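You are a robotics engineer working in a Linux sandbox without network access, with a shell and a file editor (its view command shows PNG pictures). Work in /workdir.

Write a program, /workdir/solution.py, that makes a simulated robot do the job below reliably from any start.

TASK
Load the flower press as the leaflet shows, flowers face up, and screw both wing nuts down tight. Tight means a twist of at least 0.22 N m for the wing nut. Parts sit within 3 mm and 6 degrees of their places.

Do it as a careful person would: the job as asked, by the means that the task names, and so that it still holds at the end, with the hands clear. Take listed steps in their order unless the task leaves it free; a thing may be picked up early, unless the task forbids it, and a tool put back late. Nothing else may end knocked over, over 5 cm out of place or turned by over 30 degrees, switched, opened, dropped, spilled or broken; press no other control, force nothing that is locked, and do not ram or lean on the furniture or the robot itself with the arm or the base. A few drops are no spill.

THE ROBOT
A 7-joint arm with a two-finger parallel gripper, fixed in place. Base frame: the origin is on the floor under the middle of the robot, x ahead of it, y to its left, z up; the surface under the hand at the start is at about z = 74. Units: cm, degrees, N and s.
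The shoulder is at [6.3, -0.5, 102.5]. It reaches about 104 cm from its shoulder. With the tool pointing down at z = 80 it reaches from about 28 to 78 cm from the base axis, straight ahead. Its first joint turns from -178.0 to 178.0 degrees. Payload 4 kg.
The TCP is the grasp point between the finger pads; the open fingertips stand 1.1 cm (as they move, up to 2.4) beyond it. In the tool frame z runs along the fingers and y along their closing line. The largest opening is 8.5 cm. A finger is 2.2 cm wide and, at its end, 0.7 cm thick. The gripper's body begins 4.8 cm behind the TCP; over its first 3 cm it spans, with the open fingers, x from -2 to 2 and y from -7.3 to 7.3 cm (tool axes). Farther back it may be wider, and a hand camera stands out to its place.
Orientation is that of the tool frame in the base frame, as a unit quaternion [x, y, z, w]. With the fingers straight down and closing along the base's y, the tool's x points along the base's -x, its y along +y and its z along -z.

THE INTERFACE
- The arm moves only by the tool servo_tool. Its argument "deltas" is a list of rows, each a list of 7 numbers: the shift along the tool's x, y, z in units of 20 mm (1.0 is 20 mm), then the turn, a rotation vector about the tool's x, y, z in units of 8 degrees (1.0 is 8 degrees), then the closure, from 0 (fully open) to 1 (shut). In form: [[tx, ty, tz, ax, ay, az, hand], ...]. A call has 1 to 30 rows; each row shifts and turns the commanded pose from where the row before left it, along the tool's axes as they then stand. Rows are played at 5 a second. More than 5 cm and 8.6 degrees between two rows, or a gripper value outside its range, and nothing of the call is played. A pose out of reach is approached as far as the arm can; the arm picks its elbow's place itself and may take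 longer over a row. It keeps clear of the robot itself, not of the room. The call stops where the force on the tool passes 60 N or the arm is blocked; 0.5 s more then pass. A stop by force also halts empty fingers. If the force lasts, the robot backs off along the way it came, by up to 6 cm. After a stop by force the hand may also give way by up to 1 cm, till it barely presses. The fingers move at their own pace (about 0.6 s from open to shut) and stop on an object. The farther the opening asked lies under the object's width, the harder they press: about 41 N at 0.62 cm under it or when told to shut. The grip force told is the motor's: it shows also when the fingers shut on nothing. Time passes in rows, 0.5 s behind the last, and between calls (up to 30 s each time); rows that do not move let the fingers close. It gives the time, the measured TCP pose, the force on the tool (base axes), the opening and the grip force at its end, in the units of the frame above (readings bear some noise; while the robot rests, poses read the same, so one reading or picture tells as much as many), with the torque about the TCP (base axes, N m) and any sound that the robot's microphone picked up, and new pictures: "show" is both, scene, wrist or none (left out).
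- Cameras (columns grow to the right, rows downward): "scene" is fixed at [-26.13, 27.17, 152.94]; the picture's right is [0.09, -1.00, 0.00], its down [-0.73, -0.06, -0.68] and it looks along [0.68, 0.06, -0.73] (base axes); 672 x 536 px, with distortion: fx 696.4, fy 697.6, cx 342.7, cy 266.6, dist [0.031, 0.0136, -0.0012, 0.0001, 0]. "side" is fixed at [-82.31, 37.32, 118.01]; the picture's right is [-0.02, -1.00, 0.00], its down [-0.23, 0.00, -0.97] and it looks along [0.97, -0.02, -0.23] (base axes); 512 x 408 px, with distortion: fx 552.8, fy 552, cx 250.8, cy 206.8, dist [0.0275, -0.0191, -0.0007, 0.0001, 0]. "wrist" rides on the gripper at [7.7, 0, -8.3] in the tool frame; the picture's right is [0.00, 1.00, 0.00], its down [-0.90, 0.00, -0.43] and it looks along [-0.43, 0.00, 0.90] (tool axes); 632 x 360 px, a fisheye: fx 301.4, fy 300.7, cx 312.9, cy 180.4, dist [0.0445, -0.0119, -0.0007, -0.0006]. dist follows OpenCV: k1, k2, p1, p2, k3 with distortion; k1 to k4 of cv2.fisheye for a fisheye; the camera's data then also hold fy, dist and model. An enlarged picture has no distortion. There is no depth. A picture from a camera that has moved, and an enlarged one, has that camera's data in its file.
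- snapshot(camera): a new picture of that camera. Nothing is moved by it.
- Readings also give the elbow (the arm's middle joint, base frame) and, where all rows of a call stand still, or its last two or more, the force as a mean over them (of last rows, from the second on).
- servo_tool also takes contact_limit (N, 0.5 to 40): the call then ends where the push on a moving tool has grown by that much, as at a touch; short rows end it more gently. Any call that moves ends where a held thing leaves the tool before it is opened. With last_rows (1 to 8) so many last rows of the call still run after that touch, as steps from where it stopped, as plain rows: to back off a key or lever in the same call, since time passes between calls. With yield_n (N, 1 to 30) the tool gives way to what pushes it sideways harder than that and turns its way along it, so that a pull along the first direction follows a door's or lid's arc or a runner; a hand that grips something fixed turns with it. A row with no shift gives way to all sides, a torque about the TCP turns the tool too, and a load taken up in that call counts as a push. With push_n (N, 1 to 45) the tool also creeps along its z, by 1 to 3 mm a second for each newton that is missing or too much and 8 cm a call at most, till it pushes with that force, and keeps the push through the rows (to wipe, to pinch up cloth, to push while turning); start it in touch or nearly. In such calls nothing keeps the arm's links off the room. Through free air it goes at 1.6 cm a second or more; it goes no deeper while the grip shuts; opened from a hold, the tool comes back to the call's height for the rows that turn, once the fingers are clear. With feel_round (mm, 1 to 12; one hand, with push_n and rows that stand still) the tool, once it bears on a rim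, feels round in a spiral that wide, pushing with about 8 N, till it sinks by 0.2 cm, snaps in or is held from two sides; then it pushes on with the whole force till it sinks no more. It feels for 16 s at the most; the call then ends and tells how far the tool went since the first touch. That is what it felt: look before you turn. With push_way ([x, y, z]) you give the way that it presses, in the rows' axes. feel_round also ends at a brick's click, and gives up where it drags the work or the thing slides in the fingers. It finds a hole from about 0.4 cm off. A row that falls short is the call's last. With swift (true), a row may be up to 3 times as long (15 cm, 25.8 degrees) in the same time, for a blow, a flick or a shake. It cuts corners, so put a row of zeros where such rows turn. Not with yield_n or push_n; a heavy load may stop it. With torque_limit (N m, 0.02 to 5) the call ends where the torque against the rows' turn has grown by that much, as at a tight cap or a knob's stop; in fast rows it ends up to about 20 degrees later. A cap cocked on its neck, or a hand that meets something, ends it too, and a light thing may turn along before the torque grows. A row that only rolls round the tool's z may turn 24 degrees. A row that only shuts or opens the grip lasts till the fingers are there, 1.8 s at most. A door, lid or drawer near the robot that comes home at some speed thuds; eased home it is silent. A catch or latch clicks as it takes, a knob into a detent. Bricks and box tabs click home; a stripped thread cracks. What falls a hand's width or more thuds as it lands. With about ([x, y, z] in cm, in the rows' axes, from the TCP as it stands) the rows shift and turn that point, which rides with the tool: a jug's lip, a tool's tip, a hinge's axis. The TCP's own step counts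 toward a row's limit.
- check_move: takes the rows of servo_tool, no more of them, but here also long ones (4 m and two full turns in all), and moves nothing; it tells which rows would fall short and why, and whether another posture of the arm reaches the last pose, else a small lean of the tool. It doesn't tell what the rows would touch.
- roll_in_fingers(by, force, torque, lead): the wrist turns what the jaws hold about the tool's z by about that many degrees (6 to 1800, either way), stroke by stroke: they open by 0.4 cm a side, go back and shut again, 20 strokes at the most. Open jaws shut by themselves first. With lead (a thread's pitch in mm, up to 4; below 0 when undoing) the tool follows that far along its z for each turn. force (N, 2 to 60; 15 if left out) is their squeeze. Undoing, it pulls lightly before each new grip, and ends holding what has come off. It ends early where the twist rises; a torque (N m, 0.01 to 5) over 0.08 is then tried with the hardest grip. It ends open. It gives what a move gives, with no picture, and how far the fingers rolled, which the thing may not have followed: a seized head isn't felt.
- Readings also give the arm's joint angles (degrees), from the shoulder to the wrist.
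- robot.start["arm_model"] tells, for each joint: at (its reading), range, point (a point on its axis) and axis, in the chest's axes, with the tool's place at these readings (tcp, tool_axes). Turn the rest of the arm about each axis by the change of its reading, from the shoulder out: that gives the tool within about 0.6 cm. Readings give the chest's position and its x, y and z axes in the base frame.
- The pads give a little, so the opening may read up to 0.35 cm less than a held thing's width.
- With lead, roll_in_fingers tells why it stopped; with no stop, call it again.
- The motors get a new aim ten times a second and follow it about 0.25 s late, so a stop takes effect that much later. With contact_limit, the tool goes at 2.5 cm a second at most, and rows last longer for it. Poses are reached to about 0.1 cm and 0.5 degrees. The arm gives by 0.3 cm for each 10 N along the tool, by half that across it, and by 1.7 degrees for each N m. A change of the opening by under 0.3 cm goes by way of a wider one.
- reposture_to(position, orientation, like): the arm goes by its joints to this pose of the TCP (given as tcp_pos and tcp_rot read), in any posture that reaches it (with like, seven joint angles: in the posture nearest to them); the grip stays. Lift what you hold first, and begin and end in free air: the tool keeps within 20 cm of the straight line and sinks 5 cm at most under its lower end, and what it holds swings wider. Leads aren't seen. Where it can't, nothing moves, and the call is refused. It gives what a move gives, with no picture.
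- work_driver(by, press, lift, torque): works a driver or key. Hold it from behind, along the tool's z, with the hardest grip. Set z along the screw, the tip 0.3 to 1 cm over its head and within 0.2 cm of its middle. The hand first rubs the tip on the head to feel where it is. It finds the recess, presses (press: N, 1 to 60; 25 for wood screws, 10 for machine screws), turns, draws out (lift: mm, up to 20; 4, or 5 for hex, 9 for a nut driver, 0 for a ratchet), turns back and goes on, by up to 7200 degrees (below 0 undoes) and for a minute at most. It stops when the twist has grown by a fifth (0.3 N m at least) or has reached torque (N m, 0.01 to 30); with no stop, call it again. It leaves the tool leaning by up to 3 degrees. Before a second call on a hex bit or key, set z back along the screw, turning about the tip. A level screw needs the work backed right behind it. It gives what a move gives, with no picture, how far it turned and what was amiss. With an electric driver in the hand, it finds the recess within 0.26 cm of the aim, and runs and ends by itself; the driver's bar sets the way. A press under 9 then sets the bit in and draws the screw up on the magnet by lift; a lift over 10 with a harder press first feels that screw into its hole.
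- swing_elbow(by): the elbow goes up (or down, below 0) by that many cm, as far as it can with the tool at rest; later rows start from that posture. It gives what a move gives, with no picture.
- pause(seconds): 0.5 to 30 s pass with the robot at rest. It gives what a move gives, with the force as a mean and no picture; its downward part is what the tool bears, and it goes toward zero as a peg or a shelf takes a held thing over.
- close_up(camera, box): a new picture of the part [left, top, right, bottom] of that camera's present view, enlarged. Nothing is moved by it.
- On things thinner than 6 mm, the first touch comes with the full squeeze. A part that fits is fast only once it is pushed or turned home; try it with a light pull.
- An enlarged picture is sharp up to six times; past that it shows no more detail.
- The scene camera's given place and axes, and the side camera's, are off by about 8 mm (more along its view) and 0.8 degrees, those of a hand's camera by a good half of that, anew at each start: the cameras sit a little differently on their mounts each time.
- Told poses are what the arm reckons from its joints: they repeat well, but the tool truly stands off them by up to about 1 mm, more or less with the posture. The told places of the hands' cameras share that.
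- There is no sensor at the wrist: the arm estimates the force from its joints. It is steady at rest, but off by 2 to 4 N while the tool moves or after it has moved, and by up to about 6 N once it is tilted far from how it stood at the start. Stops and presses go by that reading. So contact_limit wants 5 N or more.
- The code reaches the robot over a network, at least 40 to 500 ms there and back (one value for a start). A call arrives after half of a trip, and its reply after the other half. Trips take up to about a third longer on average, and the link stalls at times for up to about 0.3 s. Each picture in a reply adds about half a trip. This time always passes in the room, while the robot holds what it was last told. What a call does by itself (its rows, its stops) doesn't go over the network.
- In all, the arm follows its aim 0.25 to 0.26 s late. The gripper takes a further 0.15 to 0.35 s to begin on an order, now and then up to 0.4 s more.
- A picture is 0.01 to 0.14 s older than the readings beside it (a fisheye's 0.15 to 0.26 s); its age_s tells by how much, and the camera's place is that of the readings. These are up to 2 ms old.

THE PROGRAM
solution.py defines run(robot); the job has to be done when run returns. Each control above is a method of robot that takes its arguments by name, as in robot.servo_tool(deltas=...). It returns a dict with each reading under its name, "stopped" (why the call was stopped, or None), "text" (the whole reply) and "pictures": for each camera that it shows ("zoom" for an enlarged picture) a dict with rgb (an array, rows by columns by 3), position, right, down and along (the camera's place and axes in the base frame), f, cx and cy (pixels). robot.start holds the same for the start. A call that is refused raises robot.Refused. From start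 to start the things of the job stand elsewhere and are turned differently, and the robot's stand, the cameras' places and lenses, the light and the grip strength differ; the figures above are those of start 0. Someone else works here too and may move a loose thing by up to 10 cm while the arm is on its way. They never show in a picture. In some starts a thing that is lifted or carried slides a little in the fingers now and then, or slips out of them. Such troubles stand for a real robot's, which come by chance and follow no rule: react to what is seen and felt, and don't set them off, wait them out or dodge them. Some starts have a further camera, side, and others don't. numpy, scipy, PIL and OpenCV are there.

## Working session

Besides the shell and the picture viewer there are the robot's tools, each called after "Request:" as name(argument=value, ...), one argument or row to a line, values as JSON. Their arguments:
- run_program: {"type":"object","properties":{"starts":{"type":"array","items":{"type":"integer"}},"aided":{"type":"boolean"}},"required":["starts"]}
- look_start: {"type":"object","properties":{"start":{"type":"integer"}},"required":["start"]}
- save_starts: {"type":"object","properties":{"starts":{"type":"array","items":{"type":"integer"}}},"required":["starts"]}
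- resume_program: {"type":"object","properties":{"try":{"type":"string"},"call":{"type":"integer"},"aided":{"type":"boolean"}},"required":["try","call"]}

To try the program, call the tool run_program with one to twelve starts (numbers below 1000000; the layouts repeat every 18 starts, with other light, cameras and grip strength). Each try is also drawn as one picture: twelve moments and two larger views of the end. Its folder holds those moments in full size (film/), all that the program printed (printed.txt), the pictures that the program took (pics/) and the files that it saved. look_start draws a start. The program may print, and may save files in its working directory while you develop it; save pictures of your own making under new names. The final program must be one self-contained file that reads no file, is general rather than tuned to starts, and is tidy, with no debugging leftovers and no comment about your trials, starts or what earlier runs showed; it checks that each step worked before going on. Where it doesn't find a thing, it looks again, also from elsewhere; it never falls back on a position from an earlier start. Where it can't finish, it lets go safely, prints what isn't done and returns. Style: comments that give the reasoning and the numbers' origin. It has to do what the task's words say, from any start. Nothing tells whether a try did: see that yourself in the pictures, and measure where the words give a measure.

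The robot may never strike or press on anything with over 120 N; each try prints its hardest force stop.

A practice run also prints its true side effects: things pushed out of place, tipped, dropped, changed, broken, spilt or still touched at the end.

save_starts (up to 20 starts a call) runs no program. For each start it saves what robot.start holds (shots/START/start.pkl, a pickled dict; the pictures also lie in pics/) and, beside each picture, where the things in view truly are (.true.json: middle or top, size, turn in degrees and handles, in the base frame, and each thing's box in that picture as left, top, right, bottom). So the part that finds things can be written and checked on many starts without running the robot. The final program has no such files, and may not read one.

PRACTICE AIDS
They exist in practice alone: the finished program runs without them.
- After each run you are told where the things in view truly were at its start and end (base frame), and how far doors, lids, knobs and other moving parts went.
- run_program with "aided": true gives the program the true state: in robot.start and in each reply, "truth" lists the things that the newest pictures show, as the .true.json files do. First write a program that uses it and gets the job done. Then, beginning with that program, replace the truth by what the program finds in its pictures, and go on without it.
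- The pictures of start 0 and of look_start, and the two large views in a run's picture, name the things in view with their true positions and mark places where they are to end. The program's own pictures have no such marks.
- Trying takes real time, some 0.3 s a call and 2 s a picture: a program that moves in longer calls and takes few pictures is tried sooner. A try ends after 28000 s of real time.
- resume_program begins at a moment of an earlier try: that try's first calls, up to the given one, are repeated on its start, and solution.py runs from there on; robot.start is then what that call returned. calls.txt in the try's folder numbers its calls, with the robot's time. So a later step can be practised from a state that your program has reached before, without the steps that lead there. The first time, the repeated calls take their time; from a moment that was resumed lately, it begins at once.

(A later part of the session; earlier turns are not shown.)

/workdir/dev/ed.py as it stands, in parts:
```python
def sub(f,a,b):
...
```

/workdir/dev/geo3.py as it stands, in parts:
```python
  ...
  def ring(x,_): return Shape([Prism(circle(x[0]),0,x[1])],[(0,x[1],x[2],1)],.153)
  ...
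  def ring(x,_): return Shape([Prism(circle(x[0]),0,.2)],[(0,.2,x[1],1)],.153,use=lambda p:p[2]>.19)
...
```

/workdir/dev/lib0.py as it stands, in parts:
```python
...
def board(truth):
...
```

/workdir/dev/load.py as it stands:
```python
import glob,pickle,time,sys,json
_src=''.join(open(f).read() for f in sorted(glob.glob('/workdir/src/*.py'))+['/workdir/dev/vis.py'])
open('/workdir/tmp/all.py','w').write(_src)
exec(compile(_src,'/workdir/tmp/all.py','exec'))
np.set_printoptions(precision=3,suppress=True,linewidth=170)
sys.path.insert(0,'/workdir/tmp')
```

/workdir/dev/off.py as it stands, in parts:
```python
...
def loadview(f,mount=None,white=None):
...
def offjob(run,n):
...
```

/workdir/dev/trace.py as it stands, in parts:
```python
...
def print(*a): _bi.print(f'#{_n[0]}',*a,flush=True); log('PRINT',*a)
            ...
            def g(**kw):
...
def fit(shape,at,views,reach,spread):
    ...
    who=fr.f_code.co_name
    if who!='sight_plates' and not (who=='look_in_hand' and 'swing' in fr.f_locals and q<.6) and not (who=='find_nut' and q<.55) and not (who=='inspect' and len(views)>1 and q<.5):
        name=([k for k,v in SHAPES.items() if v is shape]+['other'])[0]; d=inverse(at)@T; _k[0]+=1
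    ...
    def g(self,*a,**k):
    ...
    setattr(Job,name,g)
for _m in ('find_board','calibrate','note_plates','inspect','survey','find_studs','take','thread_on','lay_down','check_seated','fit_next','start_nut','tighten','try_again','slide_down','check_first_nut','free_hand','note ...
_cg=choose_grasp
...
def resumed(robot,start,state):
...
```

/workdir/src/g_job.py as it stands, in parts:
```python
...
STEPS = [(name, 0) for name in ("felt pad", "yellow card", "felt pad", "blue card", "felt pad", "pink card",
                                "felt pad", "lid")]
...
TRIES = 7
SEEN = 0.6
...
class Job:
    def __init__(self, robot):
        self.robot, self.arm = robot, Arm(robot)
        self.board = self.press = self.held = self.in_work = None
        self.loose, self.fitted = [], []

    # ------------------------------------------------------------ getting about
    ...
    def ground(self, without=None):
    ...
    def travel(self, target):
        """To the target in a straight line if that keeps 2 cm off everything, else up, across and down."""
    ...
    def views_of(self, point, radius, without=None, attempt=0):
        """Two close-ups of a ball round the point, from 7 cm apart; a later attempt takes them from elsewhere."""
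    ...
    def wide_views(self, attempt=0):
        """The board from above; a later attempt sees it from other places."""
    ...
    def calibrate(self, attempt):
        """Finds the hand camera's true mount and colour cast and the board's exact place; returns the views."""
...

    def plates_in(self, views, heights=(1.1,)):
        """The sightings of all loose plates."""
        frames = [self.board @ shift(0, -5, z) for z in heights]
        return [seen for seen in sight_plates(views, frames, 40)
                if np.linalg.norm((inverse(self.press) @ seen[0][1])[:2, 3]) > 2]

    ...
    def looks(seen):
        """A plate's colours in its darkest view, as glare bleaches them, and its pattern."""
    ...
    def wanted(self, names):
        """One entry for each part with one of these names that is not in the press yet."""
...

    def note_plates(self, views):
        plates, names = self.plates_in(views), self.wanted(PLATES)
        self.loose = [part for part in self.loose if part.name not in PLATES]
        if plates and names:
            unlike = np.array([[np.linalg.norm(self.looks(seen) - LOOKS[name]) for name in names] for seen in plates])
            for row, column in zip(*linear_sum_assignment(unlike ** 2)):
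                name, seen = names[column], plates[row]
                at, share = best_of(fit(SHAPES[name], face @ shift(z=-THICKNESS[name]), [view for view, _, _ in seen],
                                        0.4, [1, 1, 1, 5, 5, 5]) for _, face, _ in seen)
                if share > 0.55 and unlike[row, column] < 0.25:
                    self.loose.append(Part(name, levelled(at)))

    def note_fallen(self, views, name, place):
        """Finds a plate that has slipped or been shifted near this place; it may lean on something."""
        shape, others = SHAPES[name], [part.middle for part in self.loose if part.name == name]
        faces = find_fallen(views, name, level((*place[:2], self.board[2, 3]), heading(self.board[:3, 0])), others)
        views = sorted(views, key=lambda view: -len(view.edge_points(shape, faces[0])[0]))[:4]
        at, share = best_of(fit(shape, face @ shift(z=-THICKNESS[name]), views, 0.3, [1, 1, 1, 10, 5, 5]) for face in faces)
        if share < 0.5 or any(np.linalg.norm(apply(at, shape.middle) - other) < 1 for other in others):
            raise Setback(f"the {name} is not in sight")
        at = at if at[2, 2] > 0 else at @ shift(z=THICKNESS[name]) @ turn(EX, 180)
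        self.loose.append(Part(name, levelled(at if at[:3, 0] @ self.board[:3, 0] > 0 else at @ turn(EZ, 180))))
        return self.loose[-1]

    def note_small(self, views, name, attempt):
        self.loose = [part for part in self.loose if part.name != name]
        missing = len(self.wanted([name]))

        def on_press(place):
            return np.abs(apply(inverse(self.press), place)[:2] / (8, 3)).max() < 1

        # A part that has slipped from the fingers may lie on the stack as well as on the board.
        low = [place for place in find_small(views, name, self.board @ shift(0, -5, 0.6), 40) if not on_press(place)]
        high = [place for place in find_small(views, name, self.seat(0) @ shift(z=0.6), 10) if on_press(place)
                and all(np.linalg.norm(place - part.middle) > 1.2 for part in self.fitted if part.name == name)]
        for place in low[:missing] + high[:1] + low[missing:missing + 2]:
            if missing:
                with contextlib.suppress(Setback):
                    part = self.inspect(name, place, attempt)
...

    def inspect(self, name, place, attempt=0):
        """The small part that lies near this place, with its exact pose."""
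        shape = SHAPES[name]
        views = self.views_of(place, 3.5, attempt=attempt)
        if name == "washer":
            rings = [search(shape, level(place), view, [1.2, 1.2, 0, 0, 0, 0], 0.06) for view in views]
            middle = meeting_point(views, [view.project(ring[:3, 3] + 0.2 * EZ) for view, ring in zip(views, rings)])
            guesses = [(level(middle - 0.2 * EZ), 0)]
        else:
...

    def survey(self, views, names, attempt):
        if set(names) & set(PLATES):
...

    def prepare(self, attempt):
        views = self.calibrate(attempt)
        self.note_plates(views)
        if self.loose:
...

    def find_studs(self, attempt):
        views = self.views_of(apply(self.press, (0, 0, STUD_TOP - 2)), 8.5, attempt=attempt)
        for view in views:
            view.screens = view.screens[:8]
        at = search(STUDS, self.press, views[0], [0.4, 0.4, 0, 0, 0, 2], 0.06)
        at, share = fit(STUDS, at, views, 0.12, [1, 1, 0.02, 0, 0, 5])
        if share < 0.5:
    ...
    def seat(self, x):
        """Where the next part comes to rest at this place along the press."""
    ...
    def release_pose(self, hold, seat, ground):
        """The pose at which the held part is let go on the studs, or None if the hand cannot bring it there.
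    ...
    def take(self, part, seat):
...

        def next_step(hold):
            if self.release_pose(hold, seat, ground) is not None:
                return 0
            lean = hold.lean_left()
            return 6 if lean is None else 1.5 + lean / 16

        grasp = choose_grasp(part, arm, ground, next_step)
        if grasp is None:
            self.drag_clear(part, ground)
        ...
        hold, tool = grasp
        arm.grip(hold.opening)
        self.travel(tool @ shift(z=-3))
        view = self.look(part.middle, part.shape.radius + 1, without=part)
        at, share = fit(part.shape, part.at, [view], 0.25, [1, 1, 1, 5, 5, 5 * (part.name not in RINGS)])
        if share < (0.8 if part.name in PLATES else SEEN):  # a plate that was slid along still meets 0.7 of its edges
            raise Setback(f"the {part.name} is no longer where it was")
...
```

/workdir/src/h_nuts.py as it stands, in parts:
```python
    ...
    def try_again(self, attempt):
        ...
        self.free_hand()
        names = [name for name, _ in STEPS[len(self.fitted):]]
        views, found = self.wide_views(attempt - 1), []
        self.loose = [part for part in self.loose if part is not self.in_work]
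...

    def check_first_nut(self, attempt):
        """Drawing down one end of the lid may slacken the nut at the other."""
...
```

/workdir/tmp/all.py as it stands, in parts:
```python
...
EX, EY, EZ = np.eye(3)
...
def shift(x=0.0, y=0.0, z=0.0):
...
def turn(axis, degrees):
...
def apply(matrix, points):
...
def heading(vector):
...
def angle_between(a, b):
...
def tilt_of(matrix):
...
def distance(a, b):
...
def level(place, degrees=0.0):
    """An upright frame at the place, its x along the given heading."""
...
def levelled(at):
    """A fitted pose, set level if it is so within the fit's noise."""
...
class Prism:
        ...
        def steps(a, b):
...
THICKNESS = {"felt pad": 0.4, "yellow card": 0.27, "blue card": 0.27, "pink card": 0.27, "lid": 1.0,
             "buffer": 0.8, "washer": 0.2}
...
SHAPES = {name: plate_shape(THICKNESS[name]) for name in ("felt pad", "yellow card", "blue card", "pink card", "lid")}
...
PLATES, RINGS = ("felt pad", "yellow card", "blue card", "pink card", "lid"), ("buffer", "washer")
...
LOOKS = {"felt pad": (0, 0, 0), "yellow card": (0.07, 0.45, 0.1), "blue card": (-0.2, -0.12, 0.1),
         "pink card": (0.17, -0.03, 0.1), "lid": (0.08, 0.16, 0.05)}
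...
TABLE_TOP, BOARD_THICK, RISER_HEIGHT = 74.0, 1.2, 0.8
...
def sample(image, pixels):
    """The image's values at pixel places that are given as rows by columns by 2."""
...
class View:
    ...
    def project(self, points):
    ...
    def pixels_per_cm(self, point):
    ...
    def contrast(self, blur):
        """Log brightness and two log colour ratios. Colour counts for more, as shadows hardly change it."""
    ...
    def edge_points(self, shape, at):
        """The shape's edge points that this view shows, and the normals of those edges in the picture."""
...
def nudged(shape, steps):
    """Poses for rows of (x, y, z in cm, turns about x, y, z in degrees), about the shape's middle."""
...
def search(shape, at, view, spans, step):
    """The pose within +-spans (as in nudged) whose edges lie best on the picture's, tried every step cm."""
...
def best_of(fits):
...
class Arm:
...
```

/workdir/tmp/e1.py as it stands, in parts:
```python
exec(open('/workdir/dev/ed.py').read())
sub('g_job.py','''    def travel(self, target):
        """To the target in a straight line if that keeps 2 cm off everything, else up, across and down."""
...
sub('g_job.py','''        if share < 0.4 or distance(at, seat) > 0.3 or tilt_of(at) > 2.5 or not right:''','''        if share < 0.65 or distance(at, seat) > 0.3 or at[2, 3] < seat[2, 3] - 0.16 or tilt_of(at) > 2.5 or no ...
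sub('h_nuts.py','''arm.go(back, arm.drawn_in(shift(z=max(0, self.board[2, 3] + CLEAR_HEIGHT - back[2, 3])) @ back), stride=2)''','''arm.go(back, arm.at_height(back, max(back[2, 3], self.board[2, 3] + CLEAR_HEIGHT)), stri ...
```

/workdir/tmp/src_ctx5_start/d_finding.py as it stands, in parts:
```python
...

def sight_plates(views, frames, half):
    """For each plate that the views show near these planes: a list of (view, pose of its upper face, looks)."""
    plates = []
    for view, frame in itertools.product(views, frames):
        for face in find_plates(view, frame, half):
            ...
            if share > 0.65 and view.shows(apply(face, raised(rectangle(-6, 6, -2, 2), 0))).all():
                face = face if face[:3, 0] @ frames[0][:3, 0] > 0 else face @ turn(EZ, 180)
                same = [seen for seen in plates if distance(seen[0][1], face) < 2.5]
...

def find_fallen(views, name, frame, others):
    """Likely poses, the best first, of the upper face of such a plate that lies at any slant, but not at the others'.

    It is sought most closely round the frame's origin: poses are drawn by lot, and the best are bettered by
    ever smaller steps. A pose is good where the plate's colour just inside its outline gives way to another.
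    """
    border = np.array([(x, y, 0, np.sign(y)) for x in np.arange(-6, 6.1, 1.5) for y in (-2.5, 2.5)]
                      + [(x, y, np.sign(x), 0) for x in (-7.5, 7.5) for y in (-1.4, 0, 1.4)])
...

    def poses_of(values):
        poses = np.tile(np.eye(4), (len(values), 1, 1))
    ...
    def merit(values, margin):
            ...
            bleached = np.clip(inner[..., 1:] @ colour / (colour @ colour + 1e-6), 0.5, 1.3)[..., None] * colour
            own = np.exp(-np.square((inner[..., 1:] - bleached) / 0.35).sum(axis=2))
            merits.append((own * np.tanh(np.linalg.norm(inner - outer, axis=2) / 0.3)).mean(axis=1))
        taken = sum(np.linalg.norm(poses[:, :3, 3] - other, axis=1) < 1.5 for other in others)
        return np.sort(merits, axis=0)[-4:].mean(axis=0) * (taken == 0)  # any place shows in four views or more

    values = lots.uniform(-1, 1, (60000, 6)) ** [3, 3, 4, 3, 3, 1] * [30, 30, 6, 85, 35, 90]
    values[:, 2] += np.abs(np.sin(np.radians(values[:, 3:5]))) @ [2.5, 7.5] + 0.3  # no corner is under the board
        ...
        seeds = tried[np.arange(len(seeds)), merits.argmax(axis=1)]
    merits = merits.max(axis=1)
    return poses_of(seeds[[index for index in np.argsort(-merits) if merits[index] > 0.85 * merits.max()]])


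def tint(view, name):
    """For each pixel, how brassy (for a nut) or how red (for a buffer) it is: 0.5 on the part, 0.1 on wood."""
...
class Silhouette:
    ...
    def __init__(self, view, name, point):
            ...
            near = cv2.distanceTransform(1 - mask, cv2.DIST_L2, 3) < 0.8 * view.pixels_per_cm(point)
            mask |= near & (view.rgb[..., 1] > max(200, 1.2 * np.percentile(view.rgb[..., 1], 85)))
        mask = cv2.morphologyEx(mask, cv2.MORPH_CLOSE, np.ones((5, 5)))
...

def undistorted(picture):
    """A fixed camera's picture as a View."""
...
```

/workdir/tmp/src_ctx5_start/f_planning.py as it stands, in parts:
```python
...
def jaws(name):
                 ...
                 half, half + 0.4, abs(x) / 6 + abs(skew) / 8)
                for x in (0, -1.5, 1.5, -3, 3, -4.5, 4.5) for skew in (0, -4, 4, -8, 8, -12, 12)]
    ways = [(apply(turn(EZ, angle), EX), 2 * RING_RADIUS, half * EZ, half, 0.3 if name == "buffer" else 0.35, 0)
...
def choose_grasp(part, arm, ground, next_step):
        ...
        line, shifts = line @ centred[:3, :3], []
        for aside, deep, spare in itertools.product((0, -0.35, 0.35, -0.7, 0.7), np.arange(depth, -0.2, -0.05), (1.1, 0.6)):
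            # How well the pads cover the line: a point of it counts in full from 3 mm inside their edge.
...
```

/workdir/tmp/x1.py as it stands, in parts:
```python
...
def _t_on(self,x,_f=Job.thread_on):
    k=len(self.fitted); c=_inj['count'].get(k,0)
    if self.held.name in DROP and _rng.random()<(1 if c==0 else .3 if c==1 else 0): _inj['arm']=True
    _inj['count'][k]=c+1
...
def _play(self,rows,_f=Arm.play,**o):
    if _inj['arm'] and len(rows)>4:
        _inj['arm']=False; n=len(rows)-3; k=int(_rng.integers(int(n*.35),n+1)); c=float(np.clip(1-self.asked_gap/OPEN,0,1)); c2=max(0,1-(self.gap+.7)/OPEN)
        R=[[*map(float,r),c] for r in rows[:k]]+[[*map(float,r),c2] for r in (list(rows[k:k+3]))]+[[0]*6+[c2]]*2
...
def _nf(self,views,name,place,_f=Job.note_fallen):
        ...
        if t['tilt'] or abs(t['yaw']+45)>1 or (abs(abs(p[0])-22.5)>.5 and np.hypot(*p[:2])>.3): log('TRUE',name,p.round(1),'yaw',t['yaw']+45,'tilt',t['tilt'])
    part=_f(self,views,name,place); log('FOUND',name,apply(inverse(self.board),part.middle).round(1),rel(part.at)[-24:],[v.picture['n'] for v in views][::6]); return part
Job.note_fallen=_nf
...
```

View /workdir/tmp/m.png

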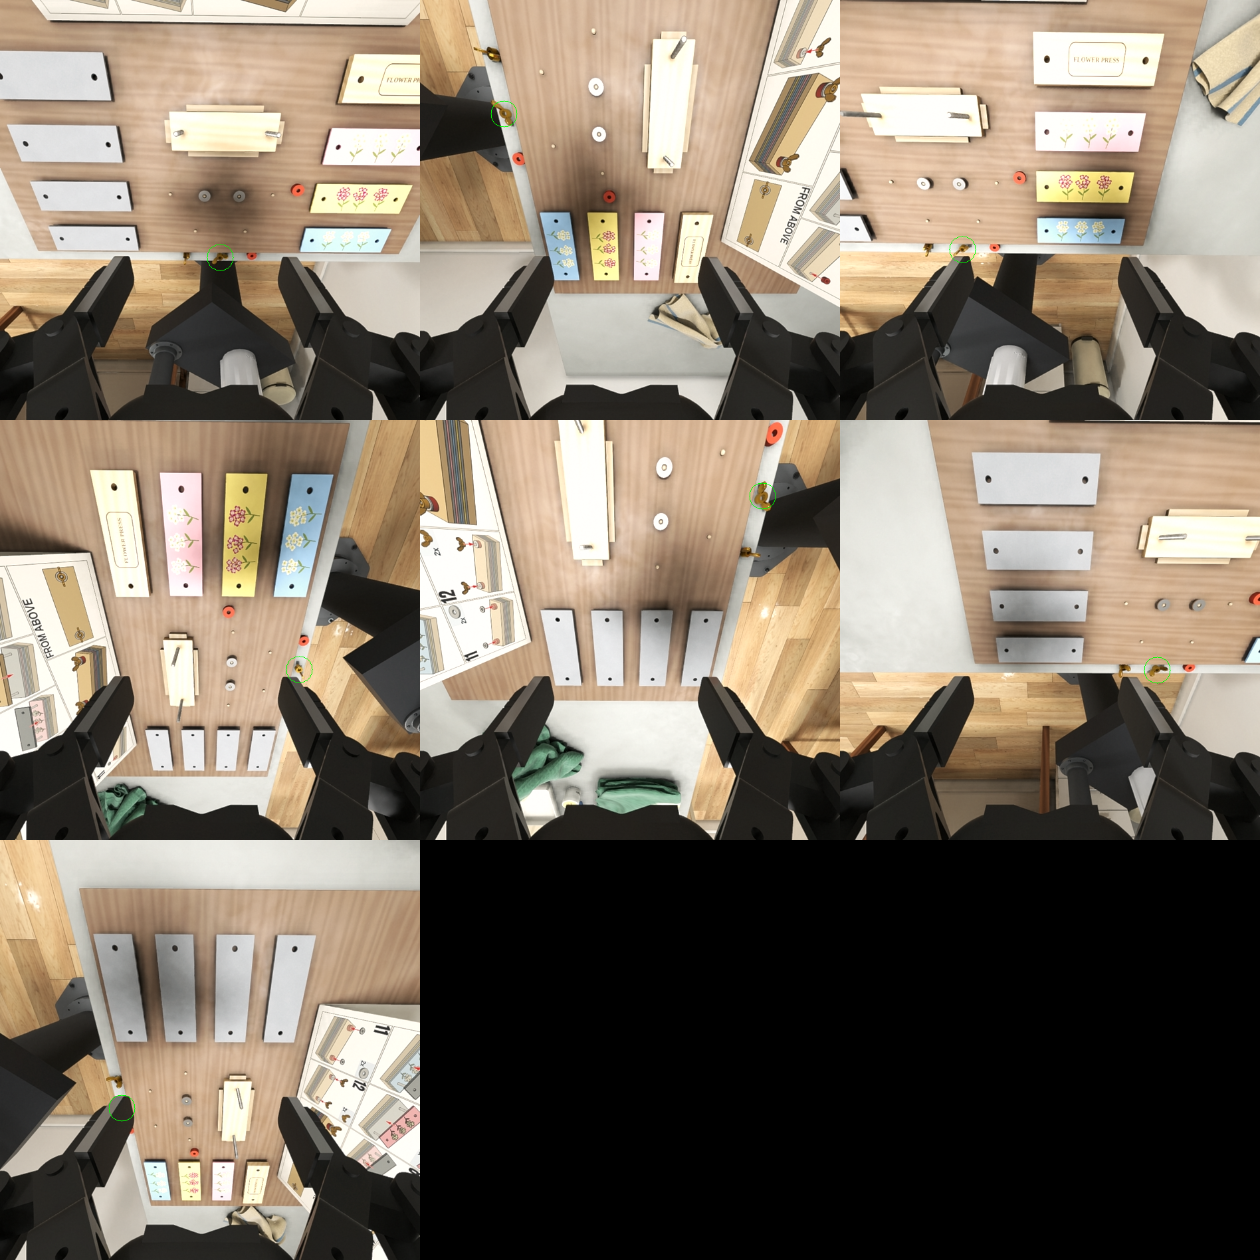

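```bash
cd /workdir; grep -A5 -E '^>> inspect wing nut' runs/019_start3/trace.txt | grep look | head -20 | tr '\n' ' '; cat > tmp/o3.py <<'EOF'
exec(open('/workdir/dev/off.py').read())
ims=[]
for n in sys.argv[2:]:
    v=loadview(f'runs/{sys.argv[1]}/views/{int(n):04d}.pkl'); t=tint(v,'wing nut'); print(n,np.percentile(t,[50,90,99,99.8]))
    ims.append(np.vstack([cv2.resize(v.rgb.clip(0,255).astype(np.uint8)[:,:,::-1],(320,320)),cv2.resize(cv2.applyColorMap((t*300).clip(0,255).astype(np.uint8),cv2.COLORMAP_JET),(320,320))]))
cv2.imwrite('tmp/m.png',np.hstack(ims))
EOF
```

```text
   #40 look r=3.5    #42 look r=3.5    #44 look r=3.5    #46 look r=3.5    #48 look r=3.5    #50 look r=3.5    #424 look r=3.5    #426 look r=3.5    #428 look r=3.5    #430 look r=3.5    #432 look r=3.5    #434 look r=3.5    #436 look r=3.5    #438 look r=3.5    #460 look r=3.5    #462 look r=3.5 
```

```bash
cd /workdir; python3 tmp/o3.py 019_start3 44 46 460 462
```

```text
44 [0.066 0.16  0.294 0.68 ]
46 [0.068 0.142 0.548 0.618]
460 [0.069 0.147 0.552 0.673]
462 [0.025 0.1   0.553 0.6  ]
```

View /workdir/tmp/m.png

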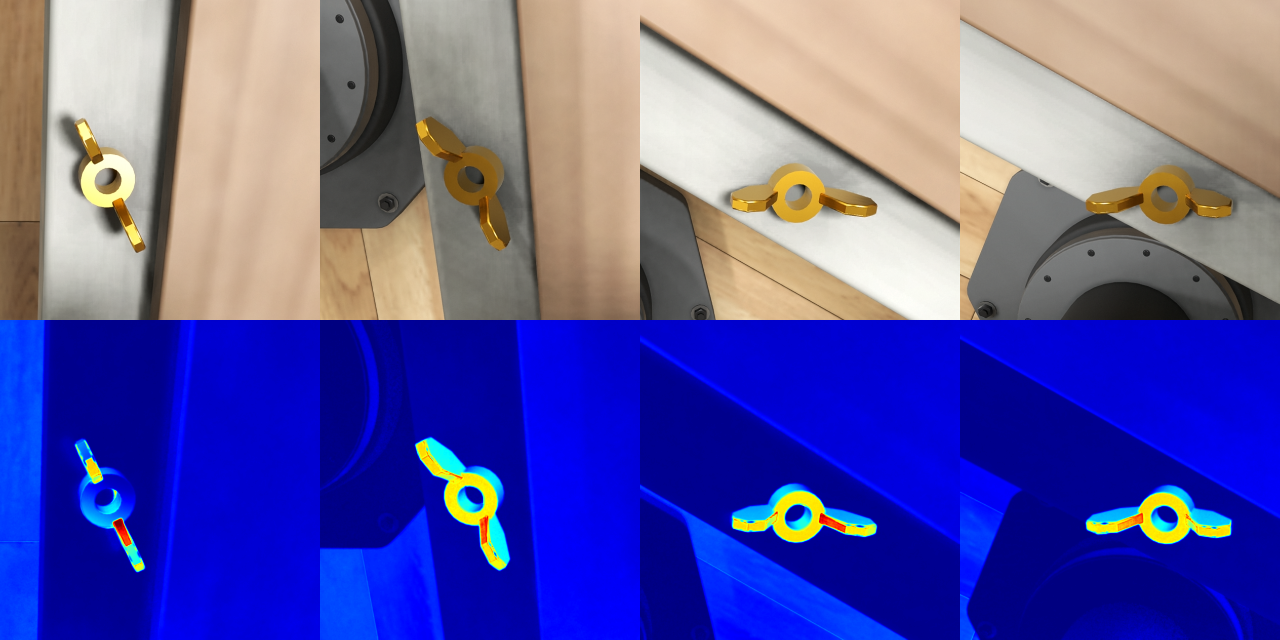

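```bash
cd /workdir; cat > tmp/e2.py <<'EOF'
exec(open('/workdir/dev/ed.py').read())
s=open('/workdir/src/g_job.py').read()
a=s.index('    def inspect(self'); b=s.index('    def survey(self')
s=s[:a]+'''    def inspect(self, name, place, attempt=0):
        """The small part that lies near this place. Glare may spoil a pair of views, so it is tried from two sides."""
        try:
            return Part(name, small_pose(self.views_of(place, 3.5, attempt=attempt), name, place))
        except Setback:
            return Part(name, small_pose(self.views_of(place, 3.5, attempt=attempt + 1), name, place))

'''+s[b:]
open('/workdir/src/g_job.py','w').write(s)
sub('d_finding.py','''def undistorted(picture):''','''def small_pose(views, name, place):
    """The exact pose of the small part that two close-ups show near this place."""
    shape = SHAPES[name]
    if name == "washer":
        rings = [search(shape, level(place), view, [1.2, 1.2, 0, 0, 0, 0], 0.06) for view in views]
        middle = meeting_point(views, [view.project(ring[:3, 3] + 0.2 * EZ) for view, ring in zip(views, rings)])
        guesses = [(level(middle - 0.2 * EZ), 0)]
    else:
        guesses = poses_by_silhouette(views, name, place)
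    spread = [1, 1, 1, 20, 20, 20 * (name == "wing nut")]
    fits = [(*fit(shape, at, views, 0.2, spread), overlap) for at, overlap in guesses]
    at = max(fits, key=lambda entry: entry[1] + entry[2])[0]
    # Two views tell which way up it lies. But the arm's error of up to 1 mm differs between them, so its
    # size in a single view gives the better height.
    at, share = best_of(fit(shape, at, [view], 0.2, spread) for view in views)
    if share < SEEN:
        raise Setback(f"the {name} does not show clearly")
    if name in RINGS:  # a ring has no heading of its own: its x is laid level
        at = at if at[2, 2] > 0 else at @ shift(z=THICKNESS[name]) @ turn(EX, 180)
        at = at @ turn(EZ, heading((np.cross(EZ, at[:3, 2]) if tilt_of(at) > 5 else EX) @ at[:3, :3]))
    return levelled(at)


def undistorted(picture):''')
sub('d_finding.py','max(200, 1.2 * np.percentile(view.rgb[..., 1], 85))','np.clip(1.2 * np.percentile(view.rgb[..., 1], 85), 200, 240)')
sub('g_job.py','''        at, share = fit(part.shape, part.at, [view], 0.25, [1, 1, 1, 5, 5, 5 * (part.name not in RINGS)])
''','''        at, share = best_of(fit(part.shape, at, [view], 0.2, [1, 1, 1, 5, 5, 5 * (part.name not in RINGS)])
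                            for at in (part.at, search(part.shape, part.at, view, [0.3, 0.3, 0.3, 0, 0, 0], 0.07)))
''')
sub('g_job.py','return 6 if lean is None','return 10 if lean is None')
sub('f_planning.py','(0, -0.35, 0.35, -0.7, 0.7)','(0, -0.35, 0.35, -0.7, 0.7, -0.85, 0.85)')
EOF
python3 tmp/e2.py; sed -i "s/who=='inspect'/who=='small_pose'/" dev/trace.py; cat > dev/cont.py <<'EOF'
# dev only: goes on with the job from a saved state (FROM = (start, 'run/state_N')), up to step UPTO
def _run(robot):
    job=resumed(robot,*FROM)
    try:
        while len(job.fitted)<globals().get('UPTO',14): insist(lambda attempt: job.try_again(attempt) if attempt else job.fit_next(), globals().get('NTRIES',TRIES))
    except Setback as e: print('STOPPED',e,len(job.fitted))
    with contextlib.suppress(Setback): job.free_hand()
EOF
cat > dev/g.sh <<'EOF'
#!/bin/bash
# g.sh run regex [width]: filtered, compacted trace
grep -E "$2" /workdir/runs/$1/trace.txt | sed -e 's/  */ /g; s/\[ /[/g; s/ \]/]/g; s/PRINT Trying again/--/; s/ cpu.*//' | sed -E 's/([0-9]\.[0-9][0-9])[0-9]+/\1/g; s/(yaw -?[0-9]+)\.[0-9]+/\1/g; s/(tilt -?[0-9]+)\.[0-9]+/\1/g' | cut -c1-${3:-160}
EOF
chmod +x dev/g.sh; (echo "FROM=(10,'019_start10/state_397'); NTRIES=3"; cat dev/cont.py) > tmp/x1.py; dev/exp.sh tmp/x1.py
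```

```text
(no output)
```

Request:
resume_program(
  try="019_start10",
  call=397,
  aided=true,
)

```text
start 10: the program ran to its end; ended at 936 s after 115 calls; force stops 0; side effects: none; picture: runs/020_start10/film.png
truly, at the start (base frame, cm): felt pad middle [17.8, 53.2, 76.2], turned -45.0 degrees; yellow flower card middle [55.3, 27.0, 76.1], turned -45.0 degrees; felt pad middle [23.5, 58.8, 76.2], turned -45.0 degrees; blue flower card middle [49.6, 21.4, 76.1], turned -45.0 degrees; felt pad middle [29.1, 64.5, 76.2], turned -45.0 degrees; pink flower card middle [61.0, 32.7, 76.1], turned -45.0 degrees; felt pad middle [34.8, 70.1, 76.2], turned -45.0 degrees; press lid middle [66.6, 38.3, 76.5], turned -45.0 degrees; rubber buffer middle [40.0, 37.2, 75.6], turned 58.0 degrees; washer middle [37.6, 45.1, 76.2], turned 135.0 degrees; rubber buffer middle [35.9, 48.4, 75.6], turned -167.0 degrees; washer middle [41.6, 41.2, 76.2], turned 135.0 degrees; wing nut middle [39.5, 26.4, 76.1], turned -109.0 degrees; wing nut middle [25.2, 38.0, 74.5], turned -67.0 degrees; press base middle [46.3, 49.9, 78.5], turned -45.0 degrees; press board middle [49.9, 53.4, 75.1], turned -45.0 degrees
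truly, at the end (base frame, cm): felt pad middle [46.3, 50.0, 78.9], turned -44.0 degrees; yellow flower card middle [46.3, 50.0, 77.1], turned -44.0 degrees; felt pad middle [46.4, 50.0, 78.2], turned -44.0 degrees; blue flower card middle [46.3, 49.9, 77.8], turned -44.0 degrees; felt pad middle [46.3, 49.9, 76.8], turned -44.0 degrees; pink flower card middle [46.3, 50.0, 78.5], turned -44.0 degrees; felt pad middle [46.4, 49.9, 77.5], turned -44.0 degrees; press lid middle [46.4, 50.0, 79.6], turned -44.0 degrees; rubber buffer middle [50.5, 45.8, 80.5], turned 69.0 degrees; washer middle [42.1, 54.1, 81.0], turned 143.0 degrees; rubber buffer middle [42.1, 54.1, 80.5], turned -179.0 degrees; washer middle [50.6, 45.8, 81.0], turned 143.0 degrees; wing nut middle [42.1, 54.0, 82.0], turned -23.0 degrees; wing nut middle [50.5, 45.8, 82.0], turned 149.0 degrees; press base middle [46.3, 49.9, 78.5], turned -44.0 degrees; press board middle [49.9, 53.4, 75.1], turned -45.0 degrees
#115 end cpu 16
```

```bash
cd /workdir; dev/g.sh 020_start10 '^(GRASP|FIT.* (take|look_in)|PRINT|!!|>> (lay|take))| grip ' 200 | head -30; ls runs/020_start10/fits | tr '\n' ' ' | cut -c1-900
```

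```text
>> take
GRASP wing nut w 3.44 open 4.54 tool [-6.97 -24.70 1.00] yaw 66 tilt 124 roll 88 in hand [0.32 0. 2.67] yaw 90 tilt 119 next 2.5
 #2 t707.4 grip n=1 p[42.14, 54.11, 87.56] F[-0.7, -0.3, 1.2] T[0.11, -0.46, 0.12] gap 4.56 0.1 j[-59, 47, 52, 87, 61] ['mean force: [-0.76, -0.29, 1.38]']
FIT 1 take wing nut share 0.78 at [-6.08 -22.51 -0.16] yaw -20 tilt 117 moved [-0.01 -0.04 0.05] [0.7 0. -2.5]
FIT 2 take wing nut share 0.77 at [-6.07 -22.51 -0.17] yaw -21 tilt 117 moved [-0.09 -0.07 0.23] [0.7 0.1 -1.9]
 #12 t726.1 grip n=1 p[23.91, 36.61, 76.09] F[-6.5, -10.7, 3.3] T[-0.02, 0.16, 0.04] gap 3.49 31.0 j[42, 140, -37, -29, -62] ['mean force: [-5.5, -7.85, 2.07]']
>> lay_down
 #20 t742.8 grip n=1 p[35.83, 41.75, 77.61] F[1.9, 0.1, 1.2] T[0.1, 0.0, 0.09] gap 4.52 0.0 j[28, 49, 3, 95, 43] ['mean force: [1.58, 0.18, 1.14]']
 #22 t746.0 grip n=1 p[35.87, 41.74, 80.0] F[1.8, 0.7, 1.5] T[0.09, 0.1, 0.08] gap 8.53 0.0 j[27, 49, 3, 96, 44] ['mean force: [1.28, 1.15, 1.11]']
>> take
GRASP wing nut w 1.33 open 2.43 tool [-0.09 -14.01 2.57] yaw 59 tilt 180 roll 38 in hand [-0. 0. 2.52] yaw 180 tilt 180 next 0.0
 #27 t753.6 grip n=1 p[40.65, 37.31, 84.74] F[0.2, 0.5, 0.5] T[-0.05, -0.16, 0.09] gap 2.44 0.1 j[15, 90, -12, 52, 68] ['mean force: [0.07, 0.33, 0.43]']
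FIT 10 take wing nut share 0.92 at [-0.20 -14.13 0.05] yaw -120 tilt 0 moved [-0.16 -0.01 -0.00] [-0.1 -0.1 -0.1]
FIT 11 take wing nut share 0.92 at [-0.20 -14.13 0.05] yaw -120 tilt 0 moved [0.04 0.03 0.13] [-0.1 -0.1 -0.1]
 #32 t763.3 grip n=1 p[36.11, 40.07, 77.61] F[1.4, -0.4, 2.1] T[0.29, -0.06, 0.15] gap 1.32 30.7 j[36, 96, -36, 48, -8] ['mean force: [0.92, -0.65, 1.8]']
FIT 12 look_in_hand wing nut share 0.82 at [6.30 0.97 8.13] yaw 65 tilt 0 moved [0.04 0.07 -0.03] [0.3 -0.8 0.5]
 #44 t791.2 grip n=1 p[50.47, 45.95, 83.99] F[0.4, -1.1, -0.2] T[0.35, -0.34, 0.23] gap 2.39 0.1 j[48, 56, -42, 78, -128] ['mean force: [0.15, -0.93, 0.35]']
 #45 t792.4 grip n=1 p[50.47, 45.95, 83.99] F[0.9, -0.7, 0.6] T[0.31, -0.27, 0.25] gap 4.52 0.0 j[48, 56, -42, 78, -128] ['mean force: [0.68, -0.89, 0.28]']
 #49 t800.7 grip n=1 p[50.63, 45.73, 84.13] F[-0.1, -3.6, 2.2] T[0.13, -0.18, 0.03] gap 1.25 31.2 j[-57, 54, 52, 81, 77] ['mean force: [0.59, -2.14, 1.65]']
 #51 t806.7 grip n=1 p[50.61, 45.9, 84.07] F[0.1, -0.4, 1.1] T[0.23, -0.21, 0.14] gap 4.56 0.0 j[54, 57, -47, 79, -66] ['mean force: [-0.29, -0.25, 1.22]']
 #54 t811.7 grip n=1 p[50.5, 45.84, 84.05] F[0.2, -1.0, 2.5] T[0.08, -0.07, 0.12] gap 1.32 30.8 j[-55, 54, 49, 79, 46] ['mean force: [0.89, -0.96, 2.34]']
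 #56 t815.5 grip n=1 p[50.6, 45.89, 84.09] F[1.7, -0.1, 1.8] T[0.17, -0.01, 0.21] gap 4.52 0.0 j[55, 56, -48, 80, -66] ['mean force: [1.1, -1.11, 1.25]']
 #59 t820.6 grip n=1 p[50.54, 45.87, 84.04] F[0.4, -2.0, 2.4] T[0.12, -0.2, 0.17] gap 1.32 30.8 j[-67, 54, 60, 84, 63] ['mean force: [0.56, -1.65, 1.64]']
 #61 t824.8 grip n=1 p[50.53, 45.9, 84.03] F[1.3, -1.0, -1.0] T[0.1, -0.1, 0.04] gap 4.52 0.0 j[65, 57, -57, 84, -62] ['mean force: [0.68, -1.18, -0.67]']
 #64 t830.5 grip n=1 p[50.55, 45.84, 84.08] F[1.1, -2.2, 2.4] T[-0.03, 0.11, 0.17] gap 1.32 31.0 j[-41, 55, 37, 75, 73] ['mean force: [1.39, -1.53, 2.02]']
 #66 t834.9 grip n=1 p[50.54, 45.9, 84.05] F[1.1, -0.7, 1.2] T[0.24, -0.01, 0.05] gap 4.52 0.1 j[53, 57, -46, 79, -67] ['mean force: [1.04, -1.23, 1.24]']
 #70 t841.7 grip n=1 p[50.52, 45.88, 83.95] F[-0.6, -2.0, 0.6] T[0.17, -0.17, 0.19] gap 1.32 30.6 j[-48, 54, 43, 77, 70] ['mean force: [-0.14, -1.58, 0.59]']
 #72 t846.4 grip n=1 p[50.56, 45.89, 83.97] F[0.6, -1.1, 0.0] T[0.32, -0.07, 0.11] gap 4.52 0.0 j[50, 57, -43, 77, -68] ['mean force: [0.17, -0.65, 0.63]']
 #76 t853.5 grip n=1 p[50.52, 45.87, 83.8] F[1.1, -2.2, 0.4] T[0.31, 0.01, 0.19] gap 1.32 30.3 j[-50, 55, 44, 77, 69] ['mean force: [1.51, -1.66, 0.79]']
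 #78 t857.8 grip n=1 p[50.48, 45.89, 83.83] F[0.4, -1.3, 0.9] T[0.22, -0.23, 0.17] gap 4.52 0.1 j[52, 57, -45, 78, -67] ['mean force: [0.64, -1.63, 0.6]']
001_4_take.jpg 002_4_take.jpg 003_26_small_pose.jpg 004_26_small_pose.jpg 005_26_small_pose.jpg 006_26_small_pose.jpg 007_26_small_pose.jpg 008_26_small_pose.jpg 009_26_small_pose.jpg 010_29_take.jpg 011_29_take.jpg 012_35_look_in_hand.jpg 013_35_sight_stud.jpg 014_43_find_nut.jpg 015_43_find_nut.jpg 016_43_find_nut.jpg 017_43_find_nut.jpg 018_52_find_nut.jpg 019_57_find_nut.jpg 020_57_find_nut.jpg 021_62_find_nut.jpg 022_62_find_nut.jpg 023_67_find_nut.jpg 024_67_find_nut.jpg 025_73_find_nut.jpg 026_73_find_nut.jpg 027_79_find_nut.jpg 028_79_find_nut.jpg 029_84_find_nut.jpg 030_84_find_nut.jpg 031_91_find_nut.jpg 032_91_find_nut.jpg 033_96_find_nut.jpg 034_96_find_nut.jpg 035_101_find_nut.jpg 036_101_find_nut.jpg 037_107_find_nut.jpg 038_107_find_nut.jpg 039_113_find_nut.jpg 
```

```bash
cd /workdir; cat > tmp/e3.py <<'EOF'
exec(open('/workdir/dev/ed.py').read())
sub('d_finding.py','''def find_fallen(views, name, frame, others):
    """Likely poses, the best first, of the upper face of such a plate that lies at any slant, but not at the others'.

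    It is sought most closely round the frame's origin: poses are drawn by lot, and the best are bettered by
    ever smaller steps. A pose is good where the plate's colour just inside its outline gives way to another.
    """''','''def find_fallen(views, name, frame, others):
    """Likely poses, the best first, of the upper face of such a plate that lies at any slant.

    It is sought most closely round the frame's origin: poses are drawn by lot, and the best are bettered by
    ever smaller steps. A pose is good where the plate's colour just inside its outline gives way to another;
    that counts for little where one of the other plates, which are known, accounts for it.
    """''')
sub('d_finding.py','''    def poses_of(values):''','''    unexplained = [np.ones(view.rgb.shape[:2], np.float32) for view in views]
    for (view, mask), other in itertools.product(zip(views, unexplained), others):
        cv2.fillConvexPoly(mask, cv2.convexHull(view.project(apply(other.at, other.shape.corners)).astype(np.int32)), 0.4)

    def poses_of(values):''')
sub('d_finding.py','''        for view in views:
            image = view.contrast(round(max(1, 0.4 * margin * view.pixels_per_cm(frame[:3, 3]))))
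            inner, outer = np.split(sample(image, view.project(points)), 2, axis=1)
''','''        for view, mask in zip(views, unexplained):
            image = view.contrast(round(max(1, 0.4 * margin * view.pixels_per_cm(frame[:3, 3]))))
            pixels = view.project(points)
            inner, outer = np.split(sample(image, pixels), 2, axis=1)
''')
sub('d_finding.py','''.sum(axis=2))
            merits.append''','''.sum(axis=2)) * sample(mask, pixels[:, :len(border)])
            merits.append''')
sub('d_finding.py','''        taken = sum(np.linalg.norm(poses[:, :3, 3] - other, axis=1) < 1.5 for other in others)
        return np.sort(merits, axis=0)[-4:].mean(axis=0) * (taken == 0)  # any place shows in four views or more''','''        return np.sort(merits, axis=0)[-4:].mean(axis=0)  # any place shows in four views or more''')
sub('d_finding.py','[3, 3, 4, 3, 3, 1] * [30, 30, 6, 85, 35, 90]','[3, 3, 4, 3, 3, 1] * [30, 30, 6, 85, 60, 90]')
sub('d_finding.py','''    merits = merits.max(axis=1)
    return poses_of(seeds[[index for index in np.argsort(-merits) if merits[index] > 0.85 * merits.max()]])''','''    return poses_of(seeds[np.argsort(-merits.max(axis=1))])''')
s=open('/workdir/src/g_job.py').read()
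a=s.index('    def note_plates(self'); b=s.index('    def note_small(self')
s=s[:a]+'''    def note_plates(self, views):
        """Notes the plates that lie flat and free, sharing out the names by their looks."""
        plates, names = self.plates_in(views), self.wanted(PLATES)
        unlike = np.array([[np.linalg.norm(self.looks(seen) - LOOKS[name]) for name in names] for seen in plates])
        for row, column in zip(*linear_sum_assignment(unlike.reshape(-1, len(names)) ** 2)):
            name, seen = names[column], plates[row]
            at, share = best_of(fit(SHAPES[name], face @ shift(z=-THICKNESS[name]), [view for view, _, _ in seen],
                                    0.4, [1, 1, 1, 5, 5, 5]) for _, face, _ in seen)
            if share > 0.55 and unlike[row, column] < 0.25:
                self.loose.append(Part(name, levelled(at)))

    def check_plates(self, views):
        """Forgets the loose plates that are no longer where they were, and follows those that were only nudged."""
        for part in [part for part in self.loose if part.name in PLATES]:
            at, share = fit_plate(part.name, part.at, views, 0.6)
            if share > 0.7:
                part.at = at
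            elif share < 0.3:  # with more than that it is rather covered than gone
                self.loose.remove(part)

    def note_fallen(self, views, name, place):
        """Finds a plate that has slipped or been shifted near this place; it may lean on something."""
        others = [part for part in self.loose if part.name in PLATES]
        known = [part.at @ shift(z=THICKNESS[part.name]) for part in others] + [self.seat(0)]

        def is_new(face):
            return all(distance(face, other) > 0.6 or abs(face[:3, 0] @ other[:3, 0]) < 0.99 for other in known)

        faces = find_fallen(views, name, level((*place[:2], self.board[2, 3]), heading(self.board[:3, 0])), others)
        fits = [fit_plate(name, face @ shift(z=-THICKNESS[name]), views, 0.3) for face in filter(is_new, faces)]
        fits = [(at, share - 0.015 * rank) for rank, (at, share) in enumerate(fits) if is_new(at @ shift(z=THICKNESS[name]))]
        at, share = best_of(fits + [(None, 0)])
        if share < 0.45:
            raise Setback(f"the {name} is not in sight")
        self.loose.append(Part(name, at if at[:3, 0] @ self.board[:3, 0] > 0 else at @ turn(EZ, 180)))
        return self.loose[-1]

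'''+s[b:]
a=s.index('    def survey(self'); b=s.index('    def prepare(self')
s=s[:a]+s[b:]
open('/workdir/src/g_job.py','w').write(s)
sub('d_finding.py','''def tint(view, name):''','''def fit_plate(name, at, views, reach):
    """As fit, for a plate in the four views that show most of it; its z is made to point up."""
    views = sorted(views, key=lambda view: -len(view.edge_points(SHAPES[name], at)[0]))[:4]
    at, share = fit(SHAPES[name], at, views, reach, [1, 1, 1, 10, 5, 5])
    return levelled(at if at[2, 2] > 0 else at @ shift(z=THICKNESS[name]) @ turn(EX, 180)), share


def tint(view, name):''')
sub('g_job.py','''        views = self.calibrate(attempt)
        self.note_plates(views)''','''        self.loose = []
        views = self.calibrate(attempt)
        self.note_plates(views)''')
sub('g_job.py','''    def plates_in(self, views, heights=(1.1,)):
        """The sightings of all loose plates."""
        frames = [self.board @ shift(0, -5, z) for z in heights]
        return [seen for seen in sight_plates(views, frames, 40)''','''    def plates_in(self, views):
        """The sightings of all loose plates."""
        return [seen for seen in sight_plates(views, self.board @ shift(0, -5, RISER_HEIGHT + 0.3), 40)''')
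sub('d_finding.py','def sight_plates(views, frames, half):\n    """For each plate that the views show near these planes','def sight_plates(views, frame, half):\n    """For each plate that the views show near this plane')
sub('d_finding.py','for view, frame in itertools.product(views, frames):','for view in views:')
sub('d_finding.py','frames[0][:3, 0]','frame[:3, 0]')
s=open('/workdir/src/h_nuts.py').read()
a=s.index('        names = [name for name, _ in STEPS[len(self.fitted):]]\n        views, found'); b=s.index('    def check_first_nut')
s=s[:a]+'''        name, views = STEPS[len(self.fitted)][0], self.wide_views(attempt - 1)
        self.loose = [part for part in self.loose if part is not self.in_work]
        self.check_plates(views)
        for small in ("buffer", "washer", "wing nut"):
            if small == name or attempt % 3 == 0:
                self.note_small(views, small, attempt - 1)
        if name in PLATES and sum(part.name == name for part in self.loose) < len(self.wanted([name])):
            return self.fit_next(self.note_fallen(views, name, self.in_work.middle if self.in_work else self.press[:3, 3]))
        self.fit_next()

'''+s[b:]
open('/workdir/src/h_nuts.py','w').write(s)
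sub('h_nuts.py','''        self.in_work = None

    def fit_next''','''        self.in_work, self.tried = None, []

    def fit_next''')
sub('g_job.py','self.loose, self.fitted = [], []','self.loose, self.fitted, self.tried = [], [], []')
sub('g_job.py','''        def next_step(hold):
            if self.release_pose(hold, seat, ground) is not None:
                return 0
            lean = hold.lean_left()
            return 10 if lean is None else 1.5 + lean / 16
''','''        def next_step(hold):
            tool = hold.tool(part.at)
            cost = 1.5 * sum(distance(tool, other) < 1.2 and angle_between(tool[:3, 1], other[:3, 1]) < 6 for other in self.tried)
            if self.release_pose(hold, seat, ground) is not None:
                return cost
            lean = hold.lean_left()
            return cost + (10 if lean is None else 1.5 + lean / 16)
''')
sub('g_job.py','''        arm.grip(hold.opening)
        self.travel(tool @ shift(z=-3))''','''        self.tried.append(hold.tool(part.at))
        arm.grip(hold.opening)
        self.travel(tool @ shift(z=-3))''')
sub('g_job.py','''        if share < (0.8 if part.name in PLATES else SEEN):  # a plate that was slid along still meets 0.7 of its edges''','''        # On its riser a plate meets 0.94 of its edges or more, and still 0.7 if it has been slid along.
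        if share < (0.8 if part.name in PLATES and len(self.tried) == 1 else SEEN):''')
sub('f_planning.py','for skew in (0, -4, 4, -8, 8, -12, 12)]','for skew in range(-28, 29, 4)]')
EOF
python3 tmp/e3.py; sed -i "s/'survey',/'check_plates',/; s/if who!='sight_plates' and/if who not in ('sight_plates','fit_plate') and/" dev/trace.py
python3 - <<'EOF'
s=open('/workdir/dev/inject.py').read()
s=s.replace("    part=_f(self,views,name,place);","    _pk.dump(dict(views=[v.picture['n'] for v in views],name=name,place=place,truth=list(seen.values()),board=self.board,press=self.press,loose=[(p.name,p.at) for p in self.loose],fitted=[(p.name,p.at) for p in self.fitted]),open(f'fallen_{_n[0]}.pkl','wb'))\n    part=_f(self,views,name,place);")
s=s.replace("(1 if c==0 else .3 if c==1 else 0)","(globals().get('PDROP',1) if c==0 else 0)").replace("int(n*.35)","int(n*globals().get('EARLIEST',.1))")
open('/workdir/dev/inject.py','w').write(s)
EOF
(echo "DROP=PLATES; UPTO=8"; cat dev/inject.py) > tmp/x1.py; dev/exp.sh tmp/x1.py; cat > tmp/o4.py <<'EOF'
exec(open('/workdir/dev/off.py').read())
J=offjob('019_start3',sorted(int(f.split('_')[-1][:-4]) for f in glob.glob('runs/019_start3/state_*'))[0])
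fs=sorted(glob.glob('runs/019_start3/views/*.pkl'))[:7]; V=[loadview(f,J.arm.mount,J.arm.white) for f in fs]
t=time.time(); print([(p.name,round(fit_plate(p.name,p.at,V,.6)[1],2)) for p in J.loose if p.name in PLATES],time.time()-t)
for nm in ('felt pad','pink card','lid'):
    p=[p for p in J.loose if p.name==nm][0]; J.loose.remove(p); t=time.time(); q=J.note_fallen(V,nm,J.press[:3,3]); print(nm,distance(p.at,q.at),time.time()-t)
    t=time.time(); g=J.ground(without=q); r=choose_grasp(q,J.arm,g,lambda h:0); print(time.time()-t)
J.loose=[]; J.note_plates(V); print(len(J.loose))
EOF
python3 tmp/o4.py
```

```text
[('felt pad', np.float64(0.97)), ('blue card', np.float64(1.0)), ('felt pad', np.float64(0.97)), ('yellow card', np.float64(1.0)), ('felt pad', np.float64(0.96)), ('pink card', np.float64(1.0)), ('lid', np.float64(0.88)), ('felt pad', np.float64(0.98))] 0.4854857921600342
felt pad 0.00963380537551948 3.8992021083831787
1.5769667625427246
pink card 0.004085952483608495 3.8807623386383057
1.9302165508270264
lid 0.0013094375705003374 4.012825012207031
1.3839762210845947
8
```

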